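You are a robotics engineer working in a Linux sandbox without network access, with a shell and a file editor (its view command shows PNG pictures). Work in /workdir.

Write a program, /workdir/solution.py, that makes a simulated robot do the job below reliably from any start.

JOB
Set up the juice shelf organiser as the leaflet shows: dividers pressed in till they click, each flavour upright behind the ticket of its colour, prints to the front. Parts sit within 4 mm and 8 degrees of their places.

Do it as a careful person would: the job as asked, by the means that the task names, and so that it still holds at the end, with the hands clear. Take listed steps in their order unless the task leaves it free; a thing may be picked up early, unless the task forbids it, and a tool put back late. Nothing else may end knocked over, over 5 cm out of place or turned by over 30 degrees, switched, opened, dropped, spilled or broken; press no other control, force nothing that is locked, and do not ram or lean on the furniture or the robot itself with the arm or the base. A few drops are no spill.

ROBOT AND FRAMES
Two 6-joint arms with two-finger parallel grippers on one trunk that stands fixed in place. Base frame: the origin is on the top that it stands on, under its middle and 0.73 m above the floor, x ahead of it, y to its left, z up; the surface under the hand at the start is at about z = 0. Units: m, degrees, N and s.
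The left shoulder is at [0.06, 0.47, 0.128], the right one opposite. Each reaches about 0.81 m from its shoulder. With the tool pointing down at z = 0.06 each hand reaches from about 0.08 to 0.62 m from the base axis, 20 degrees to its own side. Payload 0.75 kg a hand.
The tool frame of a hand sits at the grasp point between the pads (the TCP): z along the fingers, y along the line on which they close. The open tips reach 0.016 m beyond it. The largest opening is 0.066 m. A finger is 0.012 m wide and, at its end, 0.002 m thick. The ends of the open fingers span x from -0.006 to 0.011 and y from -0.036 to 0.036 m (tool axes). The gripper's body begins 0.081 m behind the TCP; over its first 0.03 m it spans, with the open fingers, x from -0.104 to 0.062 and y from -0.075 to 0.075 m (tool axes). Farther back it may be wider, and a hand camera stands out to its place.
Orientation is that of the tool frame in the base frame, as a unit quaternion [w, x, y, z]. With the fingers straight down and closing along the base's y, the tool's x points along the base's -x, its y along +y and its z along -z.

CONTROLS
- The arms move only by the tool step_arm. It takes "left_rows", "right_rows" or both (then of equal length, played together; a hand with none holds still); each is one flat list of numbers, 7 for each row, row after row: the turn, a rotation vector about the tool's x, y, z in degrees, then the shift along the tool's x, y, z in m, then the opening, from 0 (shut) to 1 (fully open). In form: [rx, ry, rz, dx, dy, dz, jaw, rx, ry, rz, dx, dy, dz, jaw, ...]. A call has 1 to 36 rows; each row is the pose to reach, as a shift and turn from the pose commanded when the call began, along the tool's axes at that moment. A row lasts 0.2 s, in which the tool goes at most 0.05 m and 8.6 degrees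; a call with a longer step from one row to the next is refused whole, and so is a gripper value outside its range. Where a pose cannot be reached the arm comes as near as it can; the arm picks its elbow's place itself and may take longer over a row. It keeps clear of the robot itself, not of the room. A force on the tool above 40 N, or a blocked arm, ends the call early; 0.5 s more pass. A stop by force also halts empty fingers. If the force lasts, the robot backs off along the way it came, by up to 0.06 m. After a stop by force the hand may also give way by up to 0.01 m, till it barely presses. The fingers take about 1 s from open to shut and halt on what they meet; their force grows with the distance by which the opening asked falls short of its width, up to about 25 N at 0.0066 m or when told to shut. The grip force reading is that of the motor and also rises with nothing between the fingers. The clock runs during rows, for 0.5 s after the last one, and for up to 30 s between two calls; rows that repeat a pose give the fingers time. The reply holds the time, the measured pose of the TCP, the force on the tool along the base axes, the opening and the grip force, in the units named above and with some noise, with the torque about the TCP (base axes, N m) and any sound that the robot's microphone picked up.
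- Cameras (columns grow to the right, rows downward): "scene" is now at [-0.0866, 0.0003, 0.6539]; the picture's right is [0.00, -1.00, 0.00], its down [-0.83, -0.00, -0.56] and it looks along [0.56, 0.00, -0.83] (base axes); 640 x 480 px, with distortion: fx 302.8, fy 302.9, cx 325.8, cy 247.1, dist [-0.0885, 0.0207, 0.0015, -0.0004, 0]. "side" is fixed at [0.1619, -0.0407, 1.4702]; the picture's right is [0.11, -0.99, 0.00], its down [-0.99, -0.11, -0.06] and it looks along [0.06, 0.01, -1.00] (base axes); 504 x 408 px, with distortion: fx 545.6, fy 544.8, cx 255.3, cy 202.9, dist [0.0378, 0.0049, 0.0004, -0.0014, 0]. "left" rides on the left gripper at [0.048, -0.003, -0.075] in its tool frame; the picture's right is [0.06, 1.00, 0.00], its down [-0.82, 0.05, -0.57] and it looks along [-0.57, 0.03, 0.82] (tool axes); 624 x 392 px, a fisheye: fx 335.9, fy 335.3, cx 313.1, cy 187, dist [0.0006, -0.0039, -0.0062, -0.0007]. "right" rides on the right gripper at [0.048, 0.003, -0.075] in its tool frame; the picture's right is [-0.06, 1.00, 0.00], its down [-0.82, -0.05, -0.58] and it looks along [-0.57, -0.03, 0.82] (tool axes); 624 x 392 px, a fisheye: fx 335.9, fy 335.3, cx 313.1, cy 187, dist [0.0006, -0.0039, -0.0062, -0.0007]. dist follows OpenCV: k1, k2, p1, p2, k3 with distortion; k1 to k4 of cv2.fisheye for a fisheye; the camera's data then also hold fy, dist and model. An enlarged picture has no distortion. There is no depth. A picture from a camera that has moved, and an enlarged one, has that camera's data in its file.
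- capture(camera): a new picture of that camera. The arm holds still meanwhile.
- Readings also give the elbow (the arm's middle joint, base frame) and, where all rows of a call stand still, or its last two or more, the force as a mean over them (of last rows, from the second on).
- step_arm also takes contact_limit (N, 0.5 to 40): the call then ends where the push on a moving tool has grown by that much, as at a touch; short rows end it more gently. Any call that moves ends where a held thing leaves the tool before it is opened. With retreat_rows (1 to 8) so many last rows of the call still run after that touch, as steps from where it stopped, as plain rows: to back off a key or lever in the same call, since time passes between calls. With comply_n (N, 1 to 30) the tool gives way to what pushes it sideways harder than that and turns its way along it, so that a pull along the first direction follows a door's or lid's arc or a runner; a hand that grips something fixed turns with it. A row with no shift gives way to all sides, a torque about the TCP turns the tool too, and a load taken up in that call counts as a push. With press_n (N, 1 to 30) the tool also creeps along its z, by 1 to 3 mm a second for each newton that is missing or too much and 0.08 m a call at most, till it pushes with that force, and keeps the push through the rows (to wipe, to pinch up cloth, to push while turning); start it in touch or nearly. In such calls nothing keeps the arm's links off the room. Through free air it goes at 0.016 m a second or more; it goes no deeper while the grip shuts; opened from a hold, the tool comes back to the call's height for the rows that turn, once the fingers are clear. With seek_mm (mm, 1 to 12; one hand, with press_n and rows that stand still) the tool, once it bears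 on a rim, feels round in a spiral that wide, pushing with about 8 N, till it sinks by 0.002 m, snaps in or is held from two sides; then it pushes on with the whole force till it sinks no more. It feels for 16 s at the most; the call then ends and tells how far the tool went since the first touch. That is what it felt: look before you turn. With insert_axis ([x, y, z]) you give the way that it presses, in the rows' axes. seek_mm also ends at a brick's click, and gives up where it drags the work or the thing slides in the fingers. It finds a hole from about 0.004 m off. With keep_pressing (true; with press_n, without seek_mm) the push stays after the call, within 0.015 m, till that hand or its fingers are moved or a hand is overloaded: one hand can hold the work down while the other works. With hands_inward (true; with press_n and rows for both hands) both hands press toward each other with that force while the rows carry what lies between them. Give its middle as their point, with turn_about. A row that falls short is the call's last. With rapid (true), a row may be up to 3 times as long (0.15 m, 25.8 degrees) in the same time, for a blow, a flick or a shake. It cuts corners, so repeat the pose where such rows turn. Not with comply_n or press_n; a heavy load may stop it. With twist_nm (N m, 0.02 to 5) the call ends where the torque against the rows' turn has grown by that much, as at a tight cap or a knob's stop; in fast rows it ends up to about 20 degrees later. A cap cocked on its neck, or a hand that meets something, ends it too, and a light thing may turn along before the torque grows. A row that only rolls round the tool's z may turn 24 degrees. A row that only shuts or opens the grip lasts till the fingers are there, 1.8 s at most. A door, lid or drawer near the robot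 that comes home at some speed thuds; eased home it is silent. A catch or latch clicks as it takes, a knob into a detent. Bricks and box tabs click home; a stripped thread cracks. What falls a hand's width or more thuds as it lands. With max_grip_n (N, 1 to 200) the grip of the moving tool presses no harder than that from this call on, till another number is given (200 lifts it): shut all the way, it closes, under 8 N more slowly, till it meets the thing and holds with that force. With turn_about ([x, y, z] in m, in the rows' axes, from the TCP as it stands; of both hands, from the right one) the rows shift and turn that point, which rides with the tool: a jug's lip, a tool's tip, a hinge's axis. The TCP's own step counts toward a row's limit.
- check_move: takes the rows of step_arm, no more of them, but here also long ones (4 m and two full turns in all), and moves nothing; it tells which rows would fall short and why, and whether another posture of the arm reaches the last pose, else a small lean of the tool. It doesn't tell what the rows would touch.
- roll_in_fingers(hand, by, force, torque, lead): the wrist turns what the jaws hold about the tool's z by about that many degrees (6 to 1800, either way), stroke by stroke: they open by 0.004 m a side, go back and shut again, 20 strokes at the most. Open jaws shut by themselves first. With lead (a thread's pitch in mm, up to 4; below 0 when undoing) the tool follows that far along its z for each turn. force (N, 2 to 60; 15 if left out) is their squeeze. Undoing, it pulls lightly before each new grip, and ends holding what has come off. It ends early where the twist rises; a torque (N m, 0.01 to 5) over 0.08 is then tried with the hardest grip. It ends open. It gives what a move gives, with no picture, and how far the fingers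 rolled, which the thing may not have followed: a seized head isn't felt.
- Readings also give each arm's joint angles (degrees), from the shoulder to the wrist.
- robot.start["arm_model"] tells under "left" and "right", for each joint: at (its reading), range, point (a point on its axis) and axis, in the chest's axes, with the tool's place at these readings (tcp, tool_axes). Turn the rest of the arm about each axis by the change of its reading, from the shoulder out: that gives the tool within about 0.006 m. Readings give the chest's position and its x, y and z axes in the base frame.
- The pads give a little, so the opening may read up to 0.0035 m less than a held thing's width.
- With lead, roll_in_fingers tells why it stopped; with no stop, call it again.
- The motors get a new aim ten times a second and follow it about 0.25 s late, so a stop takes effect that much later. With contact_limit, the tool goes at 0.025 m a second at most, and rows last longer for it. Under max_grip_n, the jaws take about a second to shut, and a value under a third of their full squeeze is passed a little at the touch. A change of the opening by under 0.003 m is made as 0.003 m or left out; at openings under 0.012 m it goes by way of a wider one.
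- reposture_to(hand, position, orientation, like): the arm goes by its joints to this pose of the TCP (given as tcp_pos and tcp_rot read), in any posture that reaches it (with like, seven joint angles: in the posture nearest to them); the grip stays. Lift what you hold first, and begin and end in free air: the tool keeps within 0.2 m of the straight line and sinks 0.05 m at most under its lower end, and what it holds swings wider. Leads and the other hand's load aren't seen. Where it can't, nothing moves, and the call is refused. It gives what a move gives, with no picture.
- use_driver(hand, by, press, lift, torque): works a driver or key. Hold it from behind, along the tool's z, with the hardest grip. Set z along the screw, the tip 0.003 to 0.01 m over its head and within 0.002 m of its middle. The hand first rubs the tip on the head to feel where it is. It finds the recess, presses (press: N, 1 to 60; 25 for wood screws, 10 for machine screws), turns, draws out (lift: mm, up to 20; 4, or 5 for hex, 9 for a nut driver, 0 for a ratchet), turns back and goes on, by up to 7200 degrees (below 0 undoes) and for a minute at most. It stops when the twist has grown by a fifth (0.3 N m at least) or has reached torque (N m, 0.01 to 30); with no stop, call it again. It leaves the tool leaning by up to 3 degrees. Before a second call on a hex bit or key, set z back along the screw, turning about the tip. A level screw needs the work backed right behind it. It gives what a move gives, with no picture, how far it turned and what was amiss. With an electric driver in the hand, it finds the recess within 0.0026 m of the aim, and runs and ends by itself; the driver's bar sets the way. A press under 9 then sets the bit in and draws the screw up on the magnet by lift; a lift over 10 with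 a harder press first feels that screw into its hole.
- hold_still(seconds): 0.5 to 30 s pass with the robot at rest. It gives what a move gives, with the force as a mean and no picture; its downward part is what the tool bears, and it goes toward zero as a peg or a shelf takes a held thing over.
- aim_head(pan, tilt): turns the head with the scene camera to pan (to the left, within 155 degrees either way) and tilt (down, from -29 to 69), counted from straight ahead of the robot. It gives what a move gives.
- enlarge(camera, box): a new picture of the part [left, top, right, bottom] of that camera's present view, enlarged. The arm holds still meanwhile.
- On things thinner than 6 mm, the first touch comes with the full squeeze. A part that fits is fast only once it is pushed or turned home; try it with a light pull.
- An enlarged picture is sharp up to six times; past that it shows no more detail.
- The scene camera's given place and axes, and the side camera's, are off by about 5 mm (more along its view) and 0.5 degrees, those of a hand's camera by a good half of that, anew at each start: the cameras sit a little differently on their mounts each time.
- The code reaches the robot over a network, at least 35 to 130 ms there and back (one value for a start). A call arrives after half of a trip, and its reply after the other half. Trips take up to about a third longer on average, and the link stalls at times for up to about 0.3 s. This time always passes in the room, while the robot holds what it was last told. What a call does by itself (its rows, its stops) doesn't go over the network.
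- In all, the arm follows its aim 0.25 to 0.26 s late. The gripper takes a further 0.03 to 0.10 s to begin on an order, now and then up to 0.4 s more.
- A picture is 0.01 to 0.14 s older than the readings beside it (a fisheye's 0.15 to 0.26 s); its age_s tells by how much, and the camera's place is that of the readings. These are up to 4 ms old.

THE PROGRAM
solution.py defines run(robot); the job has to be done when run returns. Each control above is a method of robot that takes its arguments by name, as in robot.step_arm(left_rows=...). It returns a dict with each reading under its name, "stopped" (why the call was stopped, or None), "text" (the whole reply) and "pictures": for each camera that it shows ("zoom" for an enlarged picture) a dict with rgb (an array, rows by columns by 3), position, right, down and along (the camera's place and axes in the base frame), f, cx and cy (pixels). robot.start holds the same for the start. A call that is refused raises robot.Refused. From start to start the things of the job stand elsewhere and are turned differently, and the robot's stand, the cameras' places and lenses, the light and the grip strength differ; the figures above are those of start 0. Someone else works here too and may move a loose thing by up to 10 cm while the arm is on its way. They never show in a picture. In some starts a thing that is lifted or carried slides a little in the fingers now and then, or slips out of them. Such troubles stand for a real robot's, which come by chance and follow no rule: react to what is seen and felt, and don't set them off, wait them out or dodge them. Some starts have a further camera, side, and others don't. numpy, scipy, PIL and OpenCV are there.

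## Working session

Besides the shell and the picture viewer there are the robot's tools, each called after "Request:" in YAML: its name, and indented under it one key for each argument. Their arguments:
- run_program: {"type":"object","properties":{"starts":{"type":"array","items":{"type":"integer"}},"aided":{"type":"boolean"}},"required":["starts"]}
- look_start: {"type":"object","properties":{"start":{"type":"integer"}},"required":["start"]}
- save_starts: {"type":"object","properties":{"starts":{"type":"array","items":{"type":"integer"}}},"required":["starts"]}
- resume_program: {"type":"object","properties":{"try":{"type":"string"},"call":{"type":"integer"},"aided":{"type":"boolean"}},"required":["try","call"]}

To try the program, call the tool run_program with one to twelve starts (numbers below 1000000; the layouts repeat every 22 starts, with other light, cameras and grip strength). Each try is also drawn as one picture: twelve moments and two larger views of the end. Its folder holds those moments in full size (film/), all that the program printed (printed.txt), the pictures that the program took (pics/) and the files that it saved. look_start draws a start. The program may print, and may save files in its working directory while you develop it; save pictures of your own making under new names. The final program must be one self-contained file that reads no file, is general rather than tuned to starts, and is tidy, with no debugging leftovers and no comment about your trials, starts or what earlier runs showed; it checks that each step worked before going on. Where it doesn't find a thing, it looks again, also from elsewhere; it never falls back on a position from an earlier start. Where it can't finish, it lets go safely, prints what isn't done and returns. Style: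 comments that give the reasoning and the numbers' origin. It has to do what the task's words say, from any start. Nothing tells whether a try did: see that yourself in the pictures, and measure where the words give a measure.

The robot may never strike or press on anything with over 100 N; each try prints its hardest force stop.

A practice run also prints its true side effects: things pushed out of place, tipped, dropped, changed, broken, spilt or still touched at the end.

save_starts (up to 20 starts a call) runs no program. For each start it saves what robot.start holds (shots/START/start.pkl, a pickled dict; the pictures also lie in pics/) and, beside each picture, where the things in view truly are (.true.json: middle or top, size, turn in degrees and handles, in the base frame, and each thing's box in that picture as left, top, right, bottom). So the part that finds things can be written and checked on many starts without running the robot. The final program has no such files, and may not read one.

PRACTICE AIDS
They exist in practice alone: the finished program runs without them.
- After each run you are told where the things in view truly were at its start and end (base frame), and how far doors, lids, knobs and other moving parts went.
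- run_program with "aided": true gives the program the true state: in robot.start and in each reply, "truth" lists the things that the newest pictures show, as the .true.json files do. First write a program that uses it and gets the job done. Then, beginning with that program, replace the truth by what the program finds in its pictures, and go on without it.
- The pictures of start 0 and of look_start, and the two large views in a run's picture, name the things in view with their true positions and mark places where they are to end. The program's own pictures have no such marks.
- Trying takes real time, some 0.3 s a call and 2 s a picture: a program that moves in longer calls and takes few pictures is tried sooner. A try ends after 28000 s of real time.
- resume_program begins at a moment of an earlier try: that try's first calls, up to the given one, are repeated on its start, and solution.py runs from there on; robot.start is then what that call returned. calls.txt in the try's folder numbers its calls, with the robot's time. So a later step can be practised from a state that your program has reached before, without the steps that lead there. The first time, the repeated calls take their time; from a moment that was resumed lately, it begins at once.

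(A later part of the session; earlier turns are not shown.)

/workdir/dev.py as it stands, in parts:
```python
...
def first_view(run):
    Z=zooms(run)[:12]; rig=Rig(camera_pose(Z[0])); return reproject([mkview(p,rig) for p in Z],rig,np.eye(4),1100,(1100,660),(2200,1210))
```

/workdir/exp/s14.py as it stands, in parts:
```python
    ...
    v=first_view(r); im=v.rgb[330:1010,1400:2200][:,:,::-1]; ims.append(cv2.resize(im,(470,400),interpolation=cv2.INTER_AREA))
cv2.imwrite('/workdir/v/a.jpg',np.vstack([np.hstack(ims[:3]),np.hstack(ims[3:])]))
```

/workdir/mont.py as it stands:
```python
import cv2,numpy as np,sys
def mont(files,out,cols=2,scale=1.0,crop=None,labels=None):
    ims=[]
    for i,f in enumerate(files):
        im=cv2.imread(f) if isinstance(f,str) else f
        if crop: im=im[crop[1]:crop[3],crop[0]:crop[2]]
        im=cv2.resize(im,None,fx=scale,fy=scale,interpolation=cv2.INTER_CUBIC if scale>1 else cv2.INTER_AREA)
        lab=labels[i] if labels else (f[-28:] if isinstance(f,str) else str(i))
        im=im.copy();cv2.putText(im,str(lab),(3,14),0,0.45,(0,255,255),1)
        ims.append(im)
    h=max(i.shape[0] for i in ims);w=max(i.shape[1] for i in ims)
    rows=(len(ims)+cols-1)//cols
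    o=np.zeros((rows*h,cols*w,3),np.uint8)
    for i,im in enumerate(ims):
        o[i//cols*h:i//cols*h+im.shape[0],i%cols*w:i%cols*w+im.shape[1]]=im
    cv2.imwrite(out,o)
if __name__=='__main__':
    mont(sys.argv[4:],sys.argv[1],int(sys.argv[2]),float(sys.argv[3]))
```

```bash
cd /workdir && cat src/j_work.py
```

```text
# ------------------------------------------------------------------ the job


class Seat:
    """A place in the deck for one part.  Slots and sockets are `depth` deep.  The part is aimed `back` mm behind it."""

    def __init__(self, name, shape, tint, x, y, depth, back=0):
        self.name, self.shape, self.tint, self.depth, self.back = name, shape, tint, depth * MM, back * MM
        self.T = shift(x * MM, y * MM, (16 - depth) * MM)
        self.flips = (np.eye(4), turn(EZ, math.pi)) if shape is DIVIDER else (np.eye(4),)
        self.part = None

    def suits(self, body):
        return body.shape is self.shape and body.tint == self.tint

    def aims(self, deck):
        return [deck.T @ self.T @ shift(y=self.back) @ flip for flip in self.flips]

    def error(self, deck, body):
        """How far a part's middle or foot is from its place, and by how much it is turned."""
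        ends = body.shape.middle * [0 * EZ, EZ]
        return min((np.linalg.norm(apply(T, ends) - apply(body.T, ends), axis=1).max(), apart(T, body.T)[1])
                   for T in (deck.T @ self.T @ flip for flip in self.flips))

    def holds(self, deck, body):
        """Whether a part is within the job's 4 mm and 8 degrees, less what the cameras may be off by."""
        distance, angle = self.error(deck, body)
        return distance < 2.9 * MM and angle < 6 * DEG


def seats_for(lanes):
    """The leaflet's steps in their order.  Its rows of cartons are only 3 mm apart, so each is aimed a little away."""
    seats = [Seat("divider", DIVIDER, None, x, 0, 12) for x in SLOTS]
    seats += [Seat("back stop", STOP, "stop", x, 36, 10.5) for x in LANES]
    seats += [Seat(name + " ticket", TICKET, name, x, -66, 12) for x, name in zip(LANES, lanes)]
    return seats + [Seat(f"{row} {name} carton", CARTON, name, x, y, 0, back)
                    for row, y, back in (("back", -1, 0.7), ("front", -41, -0.7)) for x, name in zip(LANES, lanes)]


class Job:
    def __init__(self, world):
        self.world, self.planner, self.seats = world, Planner(world), seats_for(world.lanes)

    @property
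    def loose(self):
        """The things that are neither in their seats nor in the tray's slots."""
        seated = [seat.part for seat in self.seats]
        return [b for b in self.world.things if b not in seated and not in_slot(b)]

    def to_do(self):
        for seat in self.seats:
            if seat.part not in self.world.things:
                seat.part = None
        return [seat for seat in self.seats if not seat.part]

    # -- skills

    def take(self, move, choose):
        """Goes to a thing, looks at it, grips it and lifts it clear.  `choose` plans anew after the look."""
        world, arm, body = self.world, move.arm, move.body
        world.park(world.other(arm))
        seen_from_afar = False
        for _ in range(6):
            arm.jaw = move.access.opening / FULL_OPENING
            world.travel(arm, body.T @ move.grip.tool @ shift(z=-move.access.back))
            # From low down, a cloth or the like may hide it, and then the look from afar has to do.
            low = (arm.T @ arm.fisheye_mount)[2, 3] < 0.1
            if not (low and seen_from_afar or world.look_at(arm, body)):
                if seen_from_afar or not (world.stand_off_from(body, [arm]) and world.look_at(arm, body)):
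                    world.lose(body, mirage=True)
                    raise Trouble(f"the {body.name} isn't where it was")
                seen_from_afar = True
            move = choose(arm, body)
            if not move:
                return None
            tool = body.T @ move.grip.tool
            over = tool @ shift(z=-move.access.back)
            distance, angle = apart(arm.T, over)
            if distance < 0.022 and angle < 12 * DEG and not arm.is_barred(tool):
                break
        else:
            raise Trouble(f"can't settle on a grip for the {body.name}")
        self.planner.failures[body, id(move.grip)] += 0.7
        self.grip(arm, body, move.grip, move.access.opening, over)
        world.things.remove(body)
        body.fallen = False
        arm.way_out = [shift(*lift) @ arm.T for lift in move.access.lifts]
        self.come_out(arm)
        return move

    def grip(self, arm, body, grip, opening, over):
        tool = body.T @ grip.tool
        arm.jaw = opening / FULL_OPENING
        arm.go(over, speed=0.06)
        arm.way_out = [over]
        arm.edge_to(tool)
        if apart(arm.T, tool)[0] < 6 * MM:
            arm.settle(tool, 1.2 * MM)
        if apart(arm.T, tool)[0] > 3 * MM:
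            raise Trouble(f"the fingers don't get to the {body.name}")
        if by_edges(body.shape, grip.width):  # on till the tips bear lightly on what it lies on
            arm.go(tool @ shift(z=SHORT_OF_EDGES + MM), speed=0.02, free=False, push=2)
        arm.fingers(0, SQUEEZE[body.shape])
        # The pads give, so the opening reads up to 3.5 mm less than the width.
        if not max(MM, grip.width - 5.5 * MM) < arm.opening < grip.width + 1.5 * MM:
            arm.fingers(opening)
            raise Trouble(f"the fingers missed the {body.name}")
        # Closing has drawn the thing to the middle between the pads.
        off = apply(inv(tool), apply(arm.T, PADS)) - PADS
        arm.held, arm.grip = body, grip._replace(tool=grip.tool @ shift(off[0], 0, off[2]))

    @staticmethod
    def come_out(arm):
        way, arm.way_out = arm.way_out, []
        arm.go(*way, speed=0.06, free=False)

    def hover(self, arm, goals, flat):
        """Brings the held thing over one of the goals, which `goals()` gives as they are then believed to be,
        and measures there how it sits in the hand.  Returns that goal and its Access."""
        world, body, looked, doubts = self.world, arm.held, False, 0
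        for _ in range(6):
            move = self.planner.best([body], [(0, T) for T in goals()], False, [arm])
            if not move:
                return None
            way = access(world.own_space(arm), body, arm.grip, move.goal, LEAVING)
            over = shift(*way.lifts[-1]) @ move.goal @ arm.grip.tool
            distance, angle = apart(arm.T, over)
            if distance > 8 * MM or angle > 4 * DEG or not looked:
                world.park(world.other(arm))
                world.travel(arm, over)
            if looked and distance < 0.035 and angle < 8 * DEG:
                return move.goal, way
            views = [world.look(arm, flat)]
            if flat and body.shape is not TICKET:  # the head sees a ticket only edge on
                views += world.head_view(apply(arm.T, 0.03 * EZ), flat)
            # If the fingers hide too much of it, it is taken to sit as it was gripped; the rest goes by feel.
            # A carton is never so hidden, so it has to be put aside and looked at.
            doubts += world.look_in_hand(arm, views) < 0.2
            if doubts > 1 and flat and body.shape is CARTON:
                return None
            looked = doubts != 1
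        raise Trouble(f"the {body.name} doesn't come to rest over its place")

    @staticmethod
    def entry(arm, goal, depth):
        """The poses by which the held part goes from above its hole till it is half in.  The chamfers can't guide
        the ends of a plate, which would rather swing in the pads.  So one corner dips in first and is slid to the
        slot's end, and that brings the other corner over the other end."""
        if arm.held.shape is STOP:
            return [goal @ shift(z=depth + z * MM) for z in (4, -6)]
        half = arm.held.shape.corners.max(0)[:2]
        along = np.eye(3)[half.argmax()]
        along = along * np.sign(goal[:3, :3] @ along @ (goal - arm.shoulder)[:3, 3] + 1e-9)
        corner = shift(*along * half.max())
        tipped = corner @ turn(np.cross(EZ, along), min(5 * DEG, 5 * MM / half.max())) @ inv(corner)
        # The cameras see a divider's ends less well than a ticket's: to about 3 mm rather than 1.7 mm.
        play, dip = MM + 0.03 * half.max(), 4 * MM + 0.025 * half.max()
        steps = ((-play, 4 * MM, tipped), (-play, -dip, tipped), (0.72 * play, -dip, tipped), (MM, -6 * MM, np.eye(4)))
        return [goal @ shift(*along * ahead + EZ * (depth + z)) @ T for ahead, z, T in steps]

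    def insert(self, arm, goal, depth, clicks, offset):
        """Pushes the held part into a hole.  Returns whether it got to the bottom, or clicked if it has to.
        An arm that meets a rim is shoved outward, so it aims `offset` towards its shoulder, at the rim that guides."""
        inward = offset * unit((arm.shoulder - goal)[:3, 3] * [1, 1, 0])
        if arm.held.shape in PLATES:
            across = goal[:3, arm.held.shape.corners.max(0).argmin()]
            inward = across * (across @ inward)
        mouth, *steps = [shift(*inward) @ T @ arm.grip.tool for T in self.entry(arm, goal, depth)]
        arm.edge_to(mouth)
        arm.settle(mouth)
        arm.clicked = False
        arm.go(*steps, speed=0.02, free=False, push=0)
        for newtons in (8, 15, None):  # the chamfer has to overcome the friction of the joints, or of the deck
            lag = arm.T[2, 3] - steps[-1][2, 3]
            if lag < 3 * MM:
                break
            if not newtons:
                return False
            arm.go(shift(z=lag - MM) @ steps[-1], speed=0.02, free=False, push=newtons)
        tool = goal @ arm.grip.tool
        for newtons in range(8, 57, 8) if clicks else (5, 12):
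            arm.go(tool, speed=0.02, free=False, push=newtons)
            height = arm.T[2, 3] - tool[2, 3]
            # What stops over half way in will drop in by itself, or has slid down in the pads and is at the bottom.
            done = arm.clicked if clicks else height < (2 if newtons < 8 else 6) * MM
            # The catch is in the last 3 mm, so higher up it is jammed.  The robot stops by itself at 40 N.
            if done or newtons > 8 and height > 3.6 * MM or arm.reply[arm.hand + "_force"][2] > 30:
                break
        arm.follow([arm.q], free=False)
        return done

    def set_down(self, arm, goal, flat):
        """Stands the held thing down, anew if it then is off its place.  Returns its pose, or None if it didn't get down."""
        tool, lead = goal @ arm.grip.tool, np.eye(4)
        arm.edge_to(shift(z=5 * MM) @ tool)
        for _ in range(4):
            arm.settle(shift(z=5 * MM) @ lead @ tool)
            for newtons in (2, 5):
                arm.go(lead @ tool, speed=0.02, free=False, push=newtons)
                # Without a flat thing to go by, the errors of the arm's model and of the grip add up.
                if arm.T[2, 3] < tool[2, 3] + (2 if flat else 6.5) * MM:
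                    break
            else:
                return None
            arm.follow([arm.q], free=False)
            if flat:  # the arm bends by a millimetre or two as it comes down and is rid of the weight
                was = flat.T
                self.world.look(arm, flat)
                goal, tool = (flat.T @ inv(was) @ T for T in (goal, tool))
            off = (apply(arm.T, PADS) - apply(tool, PADS))[:2]
            if np.linalg.norm(off) < 1.6 * MM:
                break
            lead = shift(*-0.3 * off) @ lead
        return shift(*off) @ goal

    def let_go(self, arm, goal, way):
        body = arm.held
        body.T, arm.held = goal, None
        self.world.add(body)
        arm.way_out = [arm.T @ shift(z=-way.back)]
        arm.fingers(way.opening)
        self.come_out(arm)
        return body

    def put(self, arm, goals, flat=None, depth=0.0):
        """Puts the held thing down, or into a hole of a flat thing.  Returns it, or None if there is no way to."""
        for offset in (0.7, 1.5, -0.5, 2.3):
            found = self.hover(arm, goals, flat)
            if not found:
                return None
            goal, way = found
            poses = [shift(*lift) @ goal @ arm.grip.tool for lift in way.lifts]
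            arm.go(*poses[::-1], speed=0.05)
            arm.way_out = poses
            arm.settle(poses[0], 1.2 * MM)
            clicks = arm.held.shape is DIVIDER and flat is self.world.deck
            if not depth:
                goal = self.set_down(arm, goal, flat)
            if self.insert(arm, goal, depth, clicks, offset * MM) if depth else goal is not None:
                self.planner.failures.clear()
                return self.let_go(arm, goal, way)
            self.come_out(arm)
        arm.grip = arm.grip._replace(final=False)  # so that it is gripped anew
        raise Trouble(f"the {arm.held.name} doesn't go in")

    def pull_out(self, body):
        """Pulls a lying carton out of a tight place.  Returns whether there was a way to."""
        planned = body.shape is CARTON and body in self.world.things and self.planner.pull(body)
        move = planned and self.take(planned, lambda arm, _: self.planner.pull(body, [arm]))
        if move:
            move.arm.go(shift(z=4 * MM) @ move.goal @ move.arm.grip.tool, speed=0.02, free=False)  # the board may be under it
            self.let_go(move.arm, move.goal, move.access)
        return bool(planned)

    def hand_over(self, giver):
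        """Passes a plate to the other hand, for a better grip.  Returns whether there was a way to."""
        world, body = self.world, giver.held
        aims = next((seat.aims(world.deck) for seat in self.to_do() if seat.suits(body)), [])
        goals = [(0, T) for T in aims] + [(1, T) for T in world.tray_slots(body.shape)]
        world.park(world.other(giver))
        world.look_in_hand(giver, [world.look(giver)])
        move = self.planner.handover(giver, goals)
        if not move:
            return False
        taker, way = move.arm, move.access
        world.travel(giver, move.goal @ giver.grip.tool)
        body.T, taker.jaw = giver.T @ giver.load.T, way.opening / FULL_OPENING
        over = body.T @ move.grip.tool @ shift(z=-way.back)
        world.travel(taker, over)
        self.planner.failures[body, id(move.grip)] += 0.7
        self.grip(taker, body, move.grip, way.opening, over)
        giver.held, giver.way_out, taker.way_out = None, [giver.T @ shift(z=-0.06)], []
        giver.fingers(giver.opening + 0.012)
        self.come_out(giver)
        world.park(giver)
        taker.fingers(0, SQUEEZE[body.shape])
        if taker.opening < MM:
            raise Trouble(f"the {body.name} has slipped between the hands")
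        return True

    def show(self, arm):
        """Holds a ticket's front up to the head, whose picture tells which way round it is in the fingers."""
        world, poses = self.world, airy_poses(TICKET)
        away = (poses[:, :3, 1] * unit(world.head.rig.T[:3, 3] - poses[:, :3, 3])).sum(1)
        _, T, _ = next(self.planner.in_the_air(arm, poses, 4 * away), (None,) * 3)
        if T is None:
            raise Trouble(f"no way to read the {arm.held.name}")
        world.park(world.other(arm))
        world.travel(arm, T @ arm.grip.tool)
        seen = arm.held.at(arm.T @ arm.load.T)
        view = world.head.picture(seen.middle, 0.06)
        view.blockers, seen.unread = hand_bodies(arm.T, arm.opening), True
        starts = [view.T @ inv(camera) @ seen.T for camera in slide(view, [seen], [], 40, np.radians([-3, 0, 3]), count=3)]
        best_of([view], seen, [seen.T] + starts, [], lambda b: [near_to(b, b.T, 3 * MM, 3 * DEG)])
        tool = seen.T @ arm.grip.tool
        read_ticket(view, seen, [])
        tool = inv(seen.T) @ tool
        arm.held.unread, arm.grip = seen.unread, arm.grip._replace(tool=tool, final=from_above(tool))

    def sight(self, arm, seat, body):
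        """Fits a part that has been put into a seat, and returns the share of it that the cameras make out."""
        world, seated = self.world, inv(self.world.deck.T) @ body.T
        views = [world.look(arm, world.deck)] + world.head_view(body.middle, world.deck)
        aimed, others = world.deck.T @ seated, world.bodies(body)
        trial = body.at(aimed)
        if not seat.depth:
            starts = [aimed @ shift(x * MM, y * MM) for x, y in itertools.product((0, -3, 3), repeat=2)]
            spread = ((4 * MM, 4 * MM, 0.5 * MM), (0.5 * DEG, 0.5 * DEG, 4 * DEG))
            return best_of(views, body, starts, others, lambda b: [near_to(b, b.T, *spread)])
        # A hole holds a part to a fraction of a millimetre, unless it is only part way in.
        share = fit_in_hole(views, trial, aimed, others)
        starts = [shift(z=z * MM) @ trial.T for z in (0, 4, 8, 12)]
        better = best_of(views, trial, starts, others, lambda b: [near_to(b, b.T, 3 * MM, 2 * DEG)])
        if better > max(0.3, share + 0.1) and not seat.holds(world.deck, trial):
            share, body.T = better, trial.T
        return share

    def check(self, seat, body, arm=None):
        """Counts a seat as filled if the part is seen in it: by the hand that let it go, or else from farther off."""
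        world, seated = self.world, inv(self.world.deck.T) @ body.T
        if not arm or self.sight(arm, seat, body) < 0.3 or not seat.holds(world.deck, body):
            body.T = world.deck.T @ seated
            arm = world.stand_off_from(body)
            if not arm or self.sight(arm, seat, body) < 0.22:
                world.lose(body)
                raise Trouble(f"the {seat.name} didn't stay")
        if seat.holds(world.deck, body):
            seat.part, body.placed = body, True

    # -- what to do next

    def set_aside(self, body, kept_clear=(), depth=0):
        """Stands a thing on a free spot, or first something that keeps it from being taken."""
        world, planner, others = self.world, self.planner, [b for b in self.loose if b is not body]
        kept_clear = [world.deck, *kept_clear]
        for burden in planner.burdens(body, others) if depth < 2 and body in world.things else ():
            if self.set_aside(burden, kept_clear, depth + 1):
                return True
        move = planner.aside(body, kept_clear)
        if not move and body.shape in PLATES and body not in world.things:
            return self.hand_over(next(arm for arm in world.arms if arm.held is body))
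        if not move:
            move = depth < 2 and planner.aside(body, kept_clear, others)
            return bool(move) and self.make_way(move, others, kept_clear, depth + 1) or self.pull_out(body)
        if not move.arm.held:
            move = self.take(move, lambda arm, _: planner.aside(body, kept_clear, arms=[arm]))
        elif body.shape in PLATES:
            self.put(move.arm, lambda: world.tray_slots(body.shape), world.tray, 14 * MM)
        if move and body.shape not in PLATES:
            planner.used_spots[body].append(body.at(move.goal))
            self.put(move.arm, lambda: [move.goal])
        return True

    def make_way(self, move, loose, kept_clear=(), depth=0):
        """Sets aside one of the loose things that are in a move's way.  Returns whether it could."""
        swept = self.planner.swept(move)
        met = self.planner.burdens(move.body, loose) + Pieces(loose).near(swept, 8 * MM)
        return any(self.set_aside(body, [*kept_clear, *swept], depth) for body in met)

    def fill(self, seat):
        """Makes one move towards filling a seat."""
        world, planner = self.world, self.planner
        for arm in world.arms:
            if arm.held and arm.held.unread and not by_edges(TICKET, arm.grip.width):
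                return self.show(arm)
        held = [arm.held for arm in world.arms if arm.held]
        if not held and any(self.set_aside(body) for body in world.things if body.fallen):  # it may cover a slot
            return
        parts = held or [b for b in world.things if seat.suits(b) and all(b is not s.part for s in self.seats)]
        if not parts:
            raise Trouble(f"can't find the {seat.name}")
        for body in parts:
            if not held and not body.unread and seat.holds(world.deck, body):  # it was put there, but a mishap kept it from being checked
                return self.check(seat, body)

        def plan(bodies, **options):
            return planner.best(bodies, [(0, T) for T in seat.aims(world.deck)], True, **options)

        if seat.suits(parts[0]):
            move = plan([b for b in parts if b in held or not planner.burdens(b, self.loose)])
            if move:
                if (held or self.take(move, lambda arm, body: plan([body], arms=[arm]))) and not move.body.unread:
                    if self.put(move.arm, lambda: seat.aims(world.deck), world.deck, seat.depth):
                        self.check(seat, move.body, move.arm)
                    else:
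                        self.set_aside(move.body)
                return
            move = plan(parts, without=self.loose)
            if move and not held and self.make_way(move, [b for b in self.loose if b is not move.body]):
                return
        for body in sorted(parts, key=lambda b: tilt_of(b.T) < 10 * DEG):
            if (held or body in self.loose) and self.set_aside(body):
                return
        for body in parts if seat.shape is STOP and not held else ():  # it may be no back stop at all
            world.lose(body, mirage=True)
        raise Trouble(f"no way to take the {seat.name}")

    def bring_deck(self):
        """Makes one move towards having the deck where both arms reach all of it."""
        world, deck, loose = self.world, self.world.deck, self.loose
        poses, met = self.planner.deck_way(loose)
        hold = poses and self.planner.deck_grip(poses, loose)
        held = [arm.held for arm in world.arms if arm.held]
        if held and (not hold or met or hold[2]) and self.set_aside(held[0]):
            return
        if not hold:
            raise Trouble("no way to move the deck")
        arm, grip, more = hold
        if met + more:
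            if not any(self.set_aside(body, [deck.at(T) for T in poses[::2]] + [deck.at(poses[-1])]) for body in met + more):
                raise Trouble("can't clear the way for the deck")
            return
        world.park(world.other(arm))
        arm.jaw = (grip.width + 7 * MM) / FULL_OPENING
        world.travel(arm, shift(z=0.05) @ deck.T @ grip.tool)
        world.look(arm, deck)
        self.grip(arm, deck, grip, arm.jaw * FULL_OPENING, shift(z=0.02) @ deck.T @ grip.tool)
        arm.held = None
        try:
            path = [arm.joints(T @ grip.tool) for T in poses]
            if any(q is None for q in path):
                raise Trouble("the deck's way is out of reach")
            arm.follow(path, speed=0.05 if self.seats[-6].part else 0.08, free=False)
        finally:
            world.move_flat(deck, level_part(arm.T @ inv(grip.tool)))
            arm.follow([arm.q], free=False)
            arm.way_out = [shift(z=0.05) @ arm.T]
            arm.fingers(grip.width + 7 * MM)
        self.come_out(arm)
        world.survey()

    def recover(self):
        """Gets the hands into free air and looks at the whole table again."""
        world = self.world
        for arm in world.arms:
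            if arm.held and (arm.opening < max(MM, arm.grip.width - 5.5 * MM) or "left the tool" in arm.reply["text"]):
                arm.held.T = arm.T @ inv(arm.grip.tool)
                world.missing.append(arm.held)
                arm.held = None
            if arm.way_out:
                self.come_out(arm)
        world.survey()

    def work(self, mishaps):
        """Goes on till all is seen to be in place, or till 25 moves in a row, or 8 mishaps, have brought no progress."""
        fewest, troubled = math.inf, False
        while True:
            if len(self.to_do()) < fewest:
                fewest, moves, troubles = len(self.to_do()), 0, 0
            if moves > 25 or troubles > 8:
                return
            moves += 1
            try:
                if troubled:
                    self.recover()
                troubled, seats = False, self.to_do()
                if not seats:
                    self.world.survey()
                    if not self.to_do():
                        return
                elif self.planner.is_handy(self.world.deck.T):
                    self.fill(seats[0])
                else:
                    self.bring_deck()
            except mishaps as mishap:
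                print(f"Looking again: {mishap}")
                troubled, troubles = True, troubles + 1

    def leave(self, mishaps):
        """Puts down what is still held, at worst just as it hangs, and takes the hands away."""
        for arm in self.world.arms:
            with contextlib.suppress(*mishaps):
                if arm.way_out:
                    self.come_out(arm)
                if arm.held and self.planner.aside(arm.held):
                    self.set_aside(arm.held)
            with contextlib.suppress(*mishaps):
                if arm.held:
                    ups = [(arm.T @ arm.load.T)[2, :3], -arm.grip.tool[:3, 2], *face_ups(arm.held.shape)]
                    spots = self.planner.free_poses(arm.held, ups, ())
                    self.put(arm, lambda: [T for _, T in spots])
            with contextlib.suppress(*mishaps):
                self.world.park(arm)


def run(robot):
    cv2.setNumThreads(1)
    mishaps = (Trouble, robot.Refused, ValueError)  # a fit to a picture that shows nothing of use ends in a ValueError
    # Tilted by 58 degrees, the head sees from the top's near edge to the leaflet's head.
    for pan, tilt in ((0, 58), (5, 56), (-5, 60), (0, 54)):
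        try:
            world = World(robot, pan, tilt)
            world.get_ready()
            break
        except mishaps as mishap:
            print(f"Looking again: {mishap}")
    else:
        print("Not done: the whole job, since its parts couldn't be made out.")
        return
    job = Job(world)
    job.work(mishaps)
    job.leave(mishaps)
    left = [seat.name for seat in job.to_do()]
    print("Not done: " + ", ".join(left) if left else "The organiser is set up.")
```

```bash
cd /workdir && grep -n "^def \|^class " src/b_vision.py src/c_parts.py src/d_find.py; sed -n '/^def tints/,/^def /p' src/d_find.py; sed -n '/^def covered/,/^def /p' src/*.py; cat dev.py | head -70
```

```text
src/b_vision.py:4:class Solid:
src/b_vision.py:24:def block(x0, x1, y0, y1, z0, z1, radius=0.0):
src/b_vision.py:31:def prism(half_width, outline, radius=0.0):
src/b_vision.py:37:def frame_lines(middle, u, v, shade=0):
src/b_vision.py:45:class Shape:
src/b_vision.py:90:def depth_in(planes, points):
src/b_vision.py:95:class Body:
src/b_vision.py:116:def hidden(points, eye, bodies, owner=None, pieces=None):
src/b_vision.py:144:def camera_pose(picture):
src/b_vision.py:150:class View:
src/b_vision.py:195:def lookup(image, uv):
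src/b_vision.py:204:class Outline:
src/b_vision.py:278:def near_to(item, T, metres, radians):
src/b_vision.py:285:def align(views, seen, others, free, beliefs, reaches=(12, 6, 3, 3), most=500):
src/b_vision.py:334:def support(views, body, others, within=1.3):
src/b_vision.py:345:def edge_maps(image, plain):
src/b_vision.py:359:def edge_bins(outward, shade):
src/b_vision.py:364:def slide(view, seen, others, reach, rolls=(0.0,), scales=(1.0,), count=1):
src/c_parts.py:13:def ring_lines(middle, u, v, sides):
src/c_parts.py:20:def deck_shape():
src/c_parts.py:33:def tray_shape(stock=()):
src/c_parts.py:40:def carton_shape(squeeze=(1, 1, 1)):
src/c_parts.py:51:def carton_marks():
src/c_parts.py:63:def finger_shape(side):
src/c_parts.py:76:def plate_across_y(half_thickness, outline):
src/c_parts.py:108:def column(radius, z0, z1):
src/d_find.py:4:class Rig:
src/d_find.py:11:def reproject(views, rig, mount, f, centre, size):
src/d_find.py:32:def top_view(view, pixel, z):
src/d_find.py:45:def in_reach(point):
src/d_find.py:49:def search_flat(view, shape, z, turns, count, span=(-0.72, 0.72)):
src/d_find.py:75:def lies_flat(body, metres=0.02, radians=5 * DEG):
src/d_find.py:80:def best_fit(view, shape, poses, others, name, reaches=(10, 6, 3, 3)):
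src/d_find.py:93:def jiggled(view, fit, others):
src/d_find.py:107:def moved_for(view, body, camera):
src/d_find.py:113:def find_deck(view, others=()):
src/d_find.py:120:def stock_on(T):
src/d_find.py:126:def wood_view(view):
src/d_find.py:130:def find_tray_and_board(view, others):
src/d_find.py:148:def level_camera(view, fits):
src/d_find.py:164:def leaflet_pose(x, y, yaw):
src/d_find.py:168:def find_leaflet(view, others):
src/d_find.py:183:def tints(view):
src/d_find.py:213:def silhouette(view, body, canvas, value=1, scale=1.0, origin=(0, 0)):
src/d_find.py:222:def gaps_under(points, supports):
src/d_find.py:236:def rests(body, supports, spread=0.5 * MM):
src/d_find.py:240:def turns_about_z(ups, step, span=360):
src/d_find.py:250:def all_round(count):
src/d_find.py:256:def face_ups(shape):
src/d_find.py:268:def attitudes(shape):
src/d_find.py:278:def marks_of(shape):
src/d_find.py:284:def aspects(shape):
src/d_find.py:309:def match_aspects(view, shape, like, unseen, seed, level, count):
src/d_find.py:355:def alike(shape, A, B):
src/d_find.py:361:def tint_agreement(view, body, others):
src/d_find.py:375:def evidence(views, body, others):
src/d_find.py:393:def unsteadiness(body, supports):
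src/d_find.py:402:def settle_fit(views, body, others, supports, reaches=(8, 6, 4, 3, 3)):
src/d_find.py:410:def level_at(place, supports):
src/d_find.py:416:def rested(view, shape, T, supports):
src/d_find.py:425:def fit_near(view, shape, tint, seed, others, supports, unseen, count=12):
src/d_find.py:436:def seeds(view, like, size, floor):
src/d_find.py:447:def covered(view, bodies):
src/d_find.py:454:def find_loose(view, shape, wanted, others, supports):
src/d_find.py:482:def small_things(view, bodies):
src/d_find.py:486:def fallen_poses(view, seeds_, plate, others):
src/d_find.py:498:def find_fallen(view, before, plate, others, close=None):
src/d_find.py:536:def best_of(views, body, starts, others, beliefs, reaches=(10, 6, 4, 3, 3)):
src/d_find.py:551:def in_slot(body):
src/d_find.py:555:def fit_in_hole(views, body, T, others, metres=0.7 * MM):
src/d_find.py:562:def turn_dot_back(view, carton, others):
src/d_find.py:578:def read_ticket(view, ticket, others):
src/d_find.py:598:def flavours_at(view, patches, blockers):
src/d_find.py:608:def patch_on(T, xs, y, zs):
src/d_find.py:612:def seen_share(view, body, others):
src/d_find.py:619:def find_again(view, flat, others):
def tints(view):
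    """How much each pixel looks like each flavour, like wood, and like a black back stop (0 to 1)."""
    if "tints" not in view.made:
        image = cv2.GaussianBlur(view.rgb.astype(np.float32) + 1, (0, 0), 1.0)
        # White is the colour of the bright, dull pixels, which are mostly the top's.
        few = image[::5, ::5]
        dull = few[cv2.cvtColor(few, cv2.COLOR_RGB2HSV)[..., 1] < 0.25]
        dull = dull if len(dull) > 50 else few.reshape(-1, 3)
        white = np.median(dull[dull.sum(1) >= np.percentile(dull.sum(1), 65)], axis=0)
        hue, rich, light = cv2.split(cv2.cvtColor(image / white, cv2.COLOR_RGB2HSV))

        def above(x, middle, width):
            return np.clip((x - middle) / width + 0.5, 0, 1)

        def hues(middle, half):
            return above(half, np.abs((hue - middle + 180) % 360 - 180), 8)

        # Wood has the hue of the orange cartons; they are richer by 0.3, whatever the camera makes of both.
        warm = hues(32, 17) * above(rich, 0.22, 0.08)
        wood = rich[(warm > 0.5) & (rich < 0.66)]
        orange = above(rich, (np.median(wood) if len(wood) > 0.02 * rich.size else 0.46) + 0.22, 0.08)
        lit = above(light, 0.4, 0.15)
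        view.made["tints"] = dict(
            guava=hues(103, 25) * above(rich, 0.33, 0.1) * lit, litchi=hues(350, 20) * above(rich, 0.42, 0.1) * lit,
            orange=warm * orange * above(light, 0.55, 0.15), wood=warm * (1 - orange),
            stop=(1 - above(light, 0.42, 0.16)) * (1 - hues(150, 50) * above(rich, 0.25, 0.1)) *
            (1 - above(rich * light, 0.11, 0.05)))
    return view.made["tints"]


def silhouette(view, body, canvas, value=1, scale=1.0, origin=(0, 0)):
def covered(view, bodies):
    canvas = np.zeros(view.rgb.shape[:2], np.float32)
    for body in bodies:
        silhouette(view, body, canvas)
    return canvas


def find_loose(view, shape, wanted, others, supports):
import json,glob,pickle,sys,os
exec(open('/workdir/src/a_math.py').read())
from mont import mont
np.set_printoptions(precision=2,suppress=True,linewidth=170)
def load(f):
    p=json.load(open(f.replace('.png','.json')))
    for k in ('position','right','down','along'): p[k]=np.array(p[k])
    p['rgb']=cv2.imread(f)[:,:,::-1].copy()
    return p
def gam(im,g=0.6): return (255*(im/255.)**g).astype(np.uint8)
def zooms(run): return [load(f) for f in sorted(glob.glob(f'/workdir/runs/{run}/pics/*zoom.png'))]
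for _f in [os.path.basename(f)[:-3] for f in sorted(glob.glob('/workdir/src/*.py'))[1:]]: exec(open(f'/workdir/src/{_f}.py').read())
def mkview(p,rig=None): return View(p['rgb'],p['f'],(p['cx'],p['cy']),rig or Rig(camera_pose(p)))
def draw(view,bodies,others=None,s=1.5,g=0.6,gap=3):
    im=cv2.resize(gam(view.rgb,g)[:,:,::-1].copy(),None,fx=s,fy=s,interpolation=cv2.INTER_CUBIC)
    for b in bodies:
        l=Outline(view,b,bodies if others is None else others,gap=gap,most=3000)
        if not len(l): continue
        m=l.met()
        for uv,k in zip(l.uv,m):
            cv2.circle(im,tuple(int(round(x*16)) for x in ((uv+.5)*s-.5)),12,(0,255,0) if k>.4 else (0,0,255),-1,cv2.LINE_AA,4)
    return im
U=np.array([MM]*3+[DEG]*3)
def rectify(view,O,u,v,ur,vr,s=6,g=.7,grid=10):
    """plane O+u*a+v*b (mm); a to the right, b up"""
    a=np.arange(ur[0],ur[1],1/s); b=np.arange(vr[1],vr[0],-1/s)
    P=np.array(O)+a[None,:,None]*MM*np.array(u)+b[:,None,None]*MM*np.array(v)
    uv=view.project(P).astype(np.float32)
    im=gam(cv2.remap(view.rgb,uv[...,0],uv[...,1],cv2.INTER_CUBIC),g)[:,:,::-1].copy(); o=im.copy()
    for x in range(math.ceil(ur[0]/grid)*grid,int(ur[1]),grid):
        X=int((x-ur[0])*s); cv2.line(o,(X,0),(X,9999),(255,0,0),1); 
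        if x%(2*grid)==0: cv2.putText(im,str(x),(X+1,28),0,.4,(255,0,0)); cv2.putText(o,str(x),(X+1,28),0,.4,(255,0,0))
    for y in range(math.ceil(vr[0]/grid)*grid,int(vr[1]),grid):
        Y=int((vr[1]-y)*s); cv2.line(o,(0,Y),(9999,Y),(255,0,0),1); 
        if y%(2*grid)==0: cv2.putText(im,str(y),(0,Y-2),0,.4,(255,0,0));cv2.putText(o,str(y),(0,Y-2),0,.4,(255,0,0))
    return cv2.addWeighted(im,.7,o,.3,0)
def scene_rig(run='005_start20'):
    log,tr=pickle.load(open(f'/workdir/runs/{run}/log.pkl','rb'))
    Z=zooms(run); d=[t for t in tr if t['name']=='lane deck'][0]
    D=Body(deck_shape(),flat_pose(*d['centre'][:2],0,d['yaw']*DEG))
    rig=Rig(camera_pose(Z[3])); V=[mkview(p,rig) for p in Z[3:8]]; T0=rig.T.copy()
    rig.T=slide(V[0],[D],[],60,[-.02,0,.02])[0]
    align(V[:1],[D],[],[rig],[near_to(rig,T0,.01,2*DEG)]); align(V,[D],[],[rig],[near_to(rig,T0,.01,2*DEG)],(6,3,3))
    return rig
def tune(make,par,cases,steps=(1,.4,.15),verbose=True,sym=None):
    """cases: list of (views, Body, others, free(list), beliefs); coordinate search on support"""
    def score():
        sh=make(**par); tot=0;n=0
        for views,b,others,free,bel in cases:
            b.shape=sh
            if free: align(views,[b],others,free,bel,(3,3))
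            for v in views:
                l=Outline(v,b,others,gap=2,most=3000)
                if len(l): m=l.met(1.0); tot+=m.sum(); n+=len(m)
        return tot/n
    best=score()
    for st in steps:
        for rep in range(2):
            for k in par:
                for sg in (1,-1):
                    moved=False
                    while True:
                        par[k]+=sg*st
                        try: s=score()
                        except Exception: s=0
                        if s>best+1e-4: best=s; moved=True
                        else: par[k]-=sg*st; break
                    if moved: break
        best=score()
    print('%.3f'%best,{k:round(v,2) for k,v in par.items()})
```

```bash
cd /workdir && sed -n 70,140p dev.py; ls runs | tr '\n' ' '; sed -n 1,115p src/b_vision.py; cat exp/p1.py
```

```text
    print('%.3f'%best,{k:round(v,2) for k,v in par.items()})
def rundir(s): return f'009_start{s}' if s==8 or s>10 else f'008_start{s}'
def mosaic(pics,f=1100.):
    x0=min(-p['cx']/p['f'] for p in pics); x1=max((639-p['cx'])/p['f'] for p in pics)
    y0=min(-p['cy']/p['f'] for p in pics); y1=max((479-p['cy'])/p['f'] for p in pics)
    W,H=int((x1-x0)*f),int((y1-y0)*f); cx,cy=-x0*f,-y0*f
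    out=np.zeros((H,W,3),np.uint8)
    for p in pics:
        k=f/p['f']; A=np.array([[k,0,cx-k*p['cx']],[0,k,cy-k*p['cy']]])
        cv2.warpAffine(p['rgb'],A,(W,H),out,cv2.INTER_LINEAR,cv2.BORDER_TRANSPARENT)
    return dict(pics[0],rgb=out,f=f,cx=cx,cy=cy)

def scene(s,f=1100.):
    if os.path.exists(f'/workdir/exp/sc{s}.pkl'):
        rgb,f,c,T=pickle.load(open(f'/workdir/exp/sc{s}.pkl','rb')); return View(rgb,f,c,Rig(T))
    Z=zooms(rundir(s))[:12]; rig=Rig(camera_pose(Z[0])); m=mosaic(Z,f)
    V=[mkview(p,rig) for p in Z]; V=V[5:7]+V[9:11]+V[1:3]+[V[i] for i in (4,8,0,7,11,3)]
    return reproject(V,rig,np.eye(4),f,(m['cx'],m['cy']),m['rgb'].shape[1::-1])
def truth(s):
    return pickle.load(open(f'/workdir/runs/{rundir(s)}/log.pkl','rb'))[0]
import time

class FakeRobot:
    def __init__(s,n=0): s.start=pickle.load(open(f'/workdir/shots/{n}/start.pkl','rb'))
def down(x,y,z,yaw=0.0): return flat_pose(x,y,z,yaw)@turn(EY,math.pi)
def parked():
    A=[Arm(FakeRobot(),h) for h in ('left','right')]
    for a in A: a.q=a.joints(down(.27,.48*a.side,.28))
    return A
exec(open('/workdir/exp/hooks.py').read())
def first_view(run):
    Z=zooms(run)[:12]; rig=Rig(camera_pose(Z[0])); return reproject([mkview(p,rig) for p in Z],rig,np.eye(4),1100,(1100,660),(2200,1210))
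003_start13 004_start13 005_start0 005_start20 006_start20 007_start20 008_start0 008_start1 008_start10 008_start2 008_start3 008_start4 008_start5 008_start6 008_start7 008_start8 008_start9 009_start11 009_start12 009_start13 009_start14 009_start15 009_start16 009_start17 009_start18 009_start19 009_start20 009_start21 009_start8 010_start20 010_start3 011_start0 011_start10 011_start20 011_start5 012_start20 012_start5 013_start0 013_start5 014_start20 015_start20 015_start42 016_start2 016_start20 017_start20 018_start2 018_start20 019_start20 020_start20 021_start20 022_start20 023_start20 024_start22 024_start23 024_start24 024_start25 025_start26 025_start27 025_start28 025_start29 026_start0 027_start0 028_start30 028_start31 028_start32 028_start33 029_start34 029_start35 029_start36 029_start37 030_start16 030_start17 030_start2 031_start38 031_start39 031_start40 031_start41 032_start16 032_start17 032_start2 032_start20 033_start22 033_start23 033_start25 033_start30 034_start43 034_start44 034_start45 034_start47 035_start23 036_start0 037_start48 037_start49 037_start51 037_start67 038_start52 038_start55 038_start56 038_start89 # ------------------------------------------------------------------ shapes


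class Solid:
    """A convex piece: the hull of some points, grown by the radius of its rounded edges."""

    def __init__(self, points, radius=0.0):
        self.core, self.radius = np.asarray(points, float), radius
        hull = ConvexHull(self.core)
        eq = hull.equations
        first = np.sort(np.unique(np.round(eq, 5) + 0.0, axis=0, return_index=True)[1])
        self.planes = eq[first] - [0, 0, 0, radius]
        self.triangles = [(self.core[s], e[:3]) for s, e in zip(hull.simplices, eq)]
        self.edges = []
        for i, others in enumerate(hull.neighbors):
            for k, j in enumerate(others):
                if i < j and eq[i, :3] @ eq[j, :3] < 0.9995:
                    a, b = self.core[np.delete(hull.simplices[i], k)]
                    self.edges.append((a, b, eq[i, :3], eq[j, :3]))
        self.middle = (self.core.min(0) + self.core.max(0)) / 2
        self.size = np.linalg.norm(self.core - self.middle, axis=1).max() + radius


def block(x0, x1, y0, y1, z0, z1, radius=0.0):
    """A box between the given faces, in millimetres."""
    r = radius
    corners = list(itertools.product((x0 + r, x1 - r), (y0 + r, y1 - r), (z0 + r, z1 - r)))
    return Solid(np.array(corners) * MM, r * MM)


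def prism(half_width, outline, radius=0.0):
    """A plate across x whose (y, z) outline is given in millimetres."""
    return Solid(np.array([(s * (half_width - radius), y, z) for y, z in outline for s in (-1, 1)]) * MM,
                 radius * MM)


def frame_lines(middle, u, v, shade=0):
    """The sides of a rectangle (middle and half sides in mm) that is drawn on the face looking along u x v.
    Shade is 1 where it is lighter than its surroundings, -1 where darker, else 0."""
    m, u, v = (np.array(a, float) * MM for a in (middle, u, v))
    n = unit(np.cross(u, v))
    return [(m + a - b, m + a + b, n, unit(a), shade) for a, b in ((u, v), (-u, v), (v, u), (-v, u))]


class Shape:
    """Convex pieces and drawn lines, with the points along their edges that are looked for in pictures.
    Shade is as for lines, but of the outline.  A crisp shape shows its creases as plainly as its outline.
    No edge has less than the `fewest` points: of a plate seen edge on, the short edges tell the most.
    Sockets are the places, in millimetres, where the foot of a back stop can stand sunk in it."""
    PITCH = 1.5 * MM

    def __init__(self, solids, lines=(), shade=0, crisp=False, fewest=1, sockets=()):
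        self.solids, self.crisp, self.sockets = solids, crisp, np.array(sockets) * MM
        self.corners = np.vstack([s.core + s.radius * np.sign(s.core - s.middle) for s in solids])
        self.middle = (self.corners.min(0) + self.corners.max(0)) / 2
        self.size = np.linalg.norm(self.corners - self.middle, axis=1).max()
        rows = []
        edges = [(a, b, n1, n2, unit(n1 + n2), s.radius, k, shade)
                 for k, s in enumerate(solids) for a, b, n1, n2 in s.edges]
        for a, b, n1, n2, out, radius, k, sign in edges + [(a, b, n, n, o, 0, -1, s) for a, b, n, o, s in lines]:
            count = max(fewest, round(np.linalg.norm(b - a) / self.PITCH))
            for t in (np.arange(count) + 0.5) / count:
                rows.append(np.r_[a + t * (b - a), unit(b - a), n1, n2, out, radius, k, sign])
        self.samples = np.array(rows)
        rims = self.samples[self.samples[:, 16] >= 0][::3]
        self.rim = np.vstack([rims[:, :3] + rims[:, 15:16] * rims[:, 12:15]] + [s.core for s in solids])
        self._skin = None

    @property
    def skin(self):
        """Points about 4 mm apart on the surface, and their normals."""
        if self._skin is None:
            rows = []
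            for s in self.solids:
                for plane in s.planes:
                    n = plane[:3]
                    u = unit(np.cross(n, EX if abs(n[0]) < 0.9 else EY))
                    v = np.cross(n, u)
                    a, b = (np.linspace(w.min(), w.max(), 2 + int(np.ptp(w) / (4 * MM)))
                            for w in (s.core @ u, s.core @ v))
                    p = (a[:, None, None] * u + b[None, :, None] * v - plane[3] * n).reshape(-1, 3)
                    p = p[depth_in(s.planes, p) < 0.2 * MM]
                    rows.append(np.c_[p, np.tile(n, (len(p), 1))])
            rims = self.samples[self.samples[:, 16] >= 0][::2]
            rows.append(np.c_[rims[:, :3] + rims[:, 15:16] * rims[:, 12:15], rims[:, 12:15]])
            self._skin = np.vstack(rows)
        return self._skin


def depth_in(planes, points):
    """Below zero inside a convex piece; outside, a lower bound of the distance to it."""
    return (planes[:, :3] @ points.T + planes[:, 3:]).max(0)


class Body:
    """A shape at a pose.  Moves keep `margin` further from it.  It may ride `on` a flat thing, and be `placed`
    there so exactly that a camera can be matched to it.  A `doubtful` one has been seen only faintly.
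    A plate may have `fallen`, and then a ticket is `unread` till its print has shown which way up it is."""
    on, placed, doubtful, fallen, unread = None, False, False, False, False

    def __init__(self, shape, T, name="", tint=None, margin=0.0):
        self.shape, self.T, self.name, self.tint, self.margin = shape, T, name, tint, margin

    def at(self, T):
        return Body(self.shape, T, self.name, self.tint, self.margin)

    @property
    def middle(self):
        return apply(self.T, self.shape.middle)

    @property
    def corners(self):
        return apply(self.T, self.shape.corners)


# offline: kinematic dry run of the whole job
from dev import *
F=pickle.load(open('exp/flat.pkl','rb')); LO=pickle.load(open('exp/loose.pkl','rb'))
def build(s):
    W=World.__new__(World); W.arms=parked()
    W.fixed=[Body(POST_FOOT,np.eye(4),margin=5*MM),Body(POST, shift(x=6 * MM) @ turn(EY, -12 * DEG), margin=8 * MM)]
    W.deck,W.tray,W.board,W.leaflet=(Body(sh,T,n) for sh,T,n in zip((DECK,TRAY,BOARD,LEAFLET),F[s][1:],('deck','tray','board','leaflet')))
    W.leaflet.margin=3*MM; W.fixed.append(Body(WALL,level_part(W.leaflet.T),margin=.01)); W.things=[]; [a.sightings.append(0) for a in W.arms]; W.ghosts=[]; W.mirages=[]; W.missing=[]; W.lanes=FLAVOURS
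    for b in stock_on(W.tray.T): W.add(b)
    for b,n in zip(W.things[4:],('guava','orange','litchi')): b.tint=n; b.name=n+' ticket'
    for t,T in LO[s]: W.add(Body(STOP if t=='stop' else CARTON,T if T[0,3]<.66 and (s,t,T[0,3]>.53)!=(12,'stop',True) else flat_pose(.15,.2,0,0),t,t))
    return W
log=[]
import builtins
def print(*a,**k):
    if a and str(a[0]).startswith('Looking'): log.append('<'+a[0][15:]+'>')
    else: builtins.print(*a,**k)
import dev; dev.print=print
def follow(self,*legs,**k): self.q=legs[-1][-1]
def fingers(self,o,n=0): self.jaw=o/FULL_OPENING; self.opening=self.opening if self.held and not o else o
Arm.is_barred=lambda s,T:False; Arm.follow=follow; Arm.fingers=fingers; Arm.reposture=lambda s,q:None
World.look=lambda *a,**k:None; World.look_at=lambda *a:True; World.head_view=lambda *a:[]; World.look_in_hand=lambda *a:1.0; World.survey=lambda s:[s.park(a) for a in s.arms]
def grip(self,arm,body,g,opening,over):
    arm.go(over,body.T@g.tool); arm.opening=g.width; arm.jaw=0; arm.held,arm.grip=body,g
    log.append(f"{arm.hand[0]}:{body.name[:4]}{180-tilt_of(arm.T)/DEG:.0f}")
def lower(self,arm,goal,*a):
    arm.go(goal@arm.grip.tool); log[-1]+=f">{180-tilt_of(arm.T)/DEG:.0f}"+('' if self.world.deck and level_at(goal[:3,3],[self.world.deck]) else '*'); return goal if len(a)==1 else True
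def check(self,seat,body,arm=None): seat.part=body; body.placed=True
Job.grip=grip; Job.insert=Job.set_down=lower; Job.check=check
_sa=Job.set_aside
def set_aside(self,body,kept_clear=(),depth=0):
    log.append(f"[{sys._getframe(2 if sys._getframe(1).f_code.co_name=='<genexpr>' else 1).f_code.co_name[:4]}{sys._getframe(1).f_lineno} {body.name[:4]} {body.middle[0]:.2f},{body.middle[1]:.2f}]")
    if len(log)>42 or time.time()-t0>100: raise StopIteration
    return _sa(self,body,kept_clear,depth)
Job.set_aside=set_aside
ST=[]
_rt=Space.route; _tl=Space.toll; NT=[0]
def toll(*a): NT[0]+=1; return _tl(*a)
def route(self,a,b,o,l=None):
    t=time.time(); NT[0]=0; r=_rt(self,a,b,o,l); t=time.time()-t
    if r:
        P=filled_in([a]+[q for leg in r for q in leg],1*DEG); g=min(self.gap(q,o,l) for q in P)
        ST.append((t,NT[0],len(r),g/MM,min(self.gap(q,o,l) for q in (a,b))/MM))
    else: ST.append((t,NT[0],0,99,99))
    return r
Space.route=route; Space.toll=toll
for s in map(int,sys.argv[1:]):
    ST.clear(); log.clear(); t0=time.time(); W=build(s); J=Job(W)
    try: J.work((Trouble,))
    except (StopIteration,RuntimeError): pass
    A=np.array(ST); print('   routes %d time %.0f max %.1f tolls %.1f legs %.1f tight'%(len(A),A[:,0].sum(),A[:,0].max(),A[:,1].mean(),A[:,2].mean()),[(round(a[3]),round(a[4])) for a in ST if a[3]<9.5])
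    print(s,'left',len(J.to_do()),'%.0fs'%(time.time()-t0),'deck %.0f y %.0f tray %.2f'%(yaw_of(W.deck.T)/DEG,W.deck.T[1,3]/MM,W.tray.T[1,3]),' '.join(l for l in log if not(l[0] in 'lr' and l[-1]!='*' and 'deck' not in l and max(map(int,__import__('re').findall(r'\d+',l)))<25)),flush=True)
```

```bash
cd /workdir && cat > exp/s15.py <<'E'
from dev import *
ims=[]
runs=['038_start55','034_start43','037_start51','025_start28','029_start36','031_start38','038_start52','038_start56','037_start48','031_start41','028_start31','024_start25']
for r in runs:
    v=first_view(r); im=v.rgb[:,:,::-1]; im=cv2.resize(im,(550,302),interpolation=cv2.INTER_AREA); cv2.putText(im,r,(5,15),0,.5,(0,0,255)); ims.append(im)
cv2.imwrite('/workdir/v/a.jpg',np.vstack([np.hstack(ims[k:k+3]) for k in range(0,12,3)]))
E
./py exp/s15.py; ls runs/038_start55/dbg | head -5; cat exp/hooks.py | head -40
```

```text
0016_survey0.jpg
0070_survey.pkl
0070_survey0.jpg
0072_at.pkl
0072_at0.jpg
# ---- dev only: pickling of shapes and views
import pickle,os,sys,time,traceback
_SH={k:v for k,v in list(globals().items()) if isinstance(v,Shape)}; _SH.update({'F-1':FINGERS[-1],'F1':FINGERS[1]})
class Pk(pickle.Pickler):
    def persistent_id(s,o):
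        if isinstance(o,Shape): return next(('S',k) for k,v in _SH.items() if v is o)
        if type(o).__name__=='Proxy': return ('R',0)
        if isinstance(o,type) and o.__name__ in globals() and globals()[o.__name__] is o and o.__module__ not in('builtins','collections','numpy'): return ('C',o.__name__)
class Upk(pickle.Unpickler):
    robot=None
    def persistent_load(s,p): return _SH[p[1]] if p[0]=='S' else globals()[p[1]] if p[0]=='C' else s.robot
def _vstate(v): return dict(v.__dict__,made={})
View.__getstate__=_vstate
def dump(o,f):
    with open(f,'wb') as h: Pk(h).dump(o)
def undump(f,robot=None):
    u=Upk(open(f,'rb')); u.robot=robot; o=u.load()
    for a in getattr(getattr(o,'world',None),'arms',[]):
        if not hasattr(a,'guard'): a.guard=Body(GUARD,shift(*a.shoulder[:2,3]))
    return o
def overlay(view,bodies,others,s=1.0):
    im=cv2.resize((255*(view.rgb/255.)**.6).astype(np.uint8)[:,:,::-1].copy(),None,fx=s,fy=s,interpolation=cv2.INTER_CUBIC)
    for b in bodies:
        l=Outline(view,b,others,gap=4,most=3000)
        if len(l):
            for uv,k in zip(l.uv,l.met()): cv2.circle(im,tuple(int(round(x*16)) for x in ((uv+.5)*s-.5)),14,(0,255,0) if k>.4 else (0,0,255),-1,cv2.LINE_AA,4)
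    return im
```

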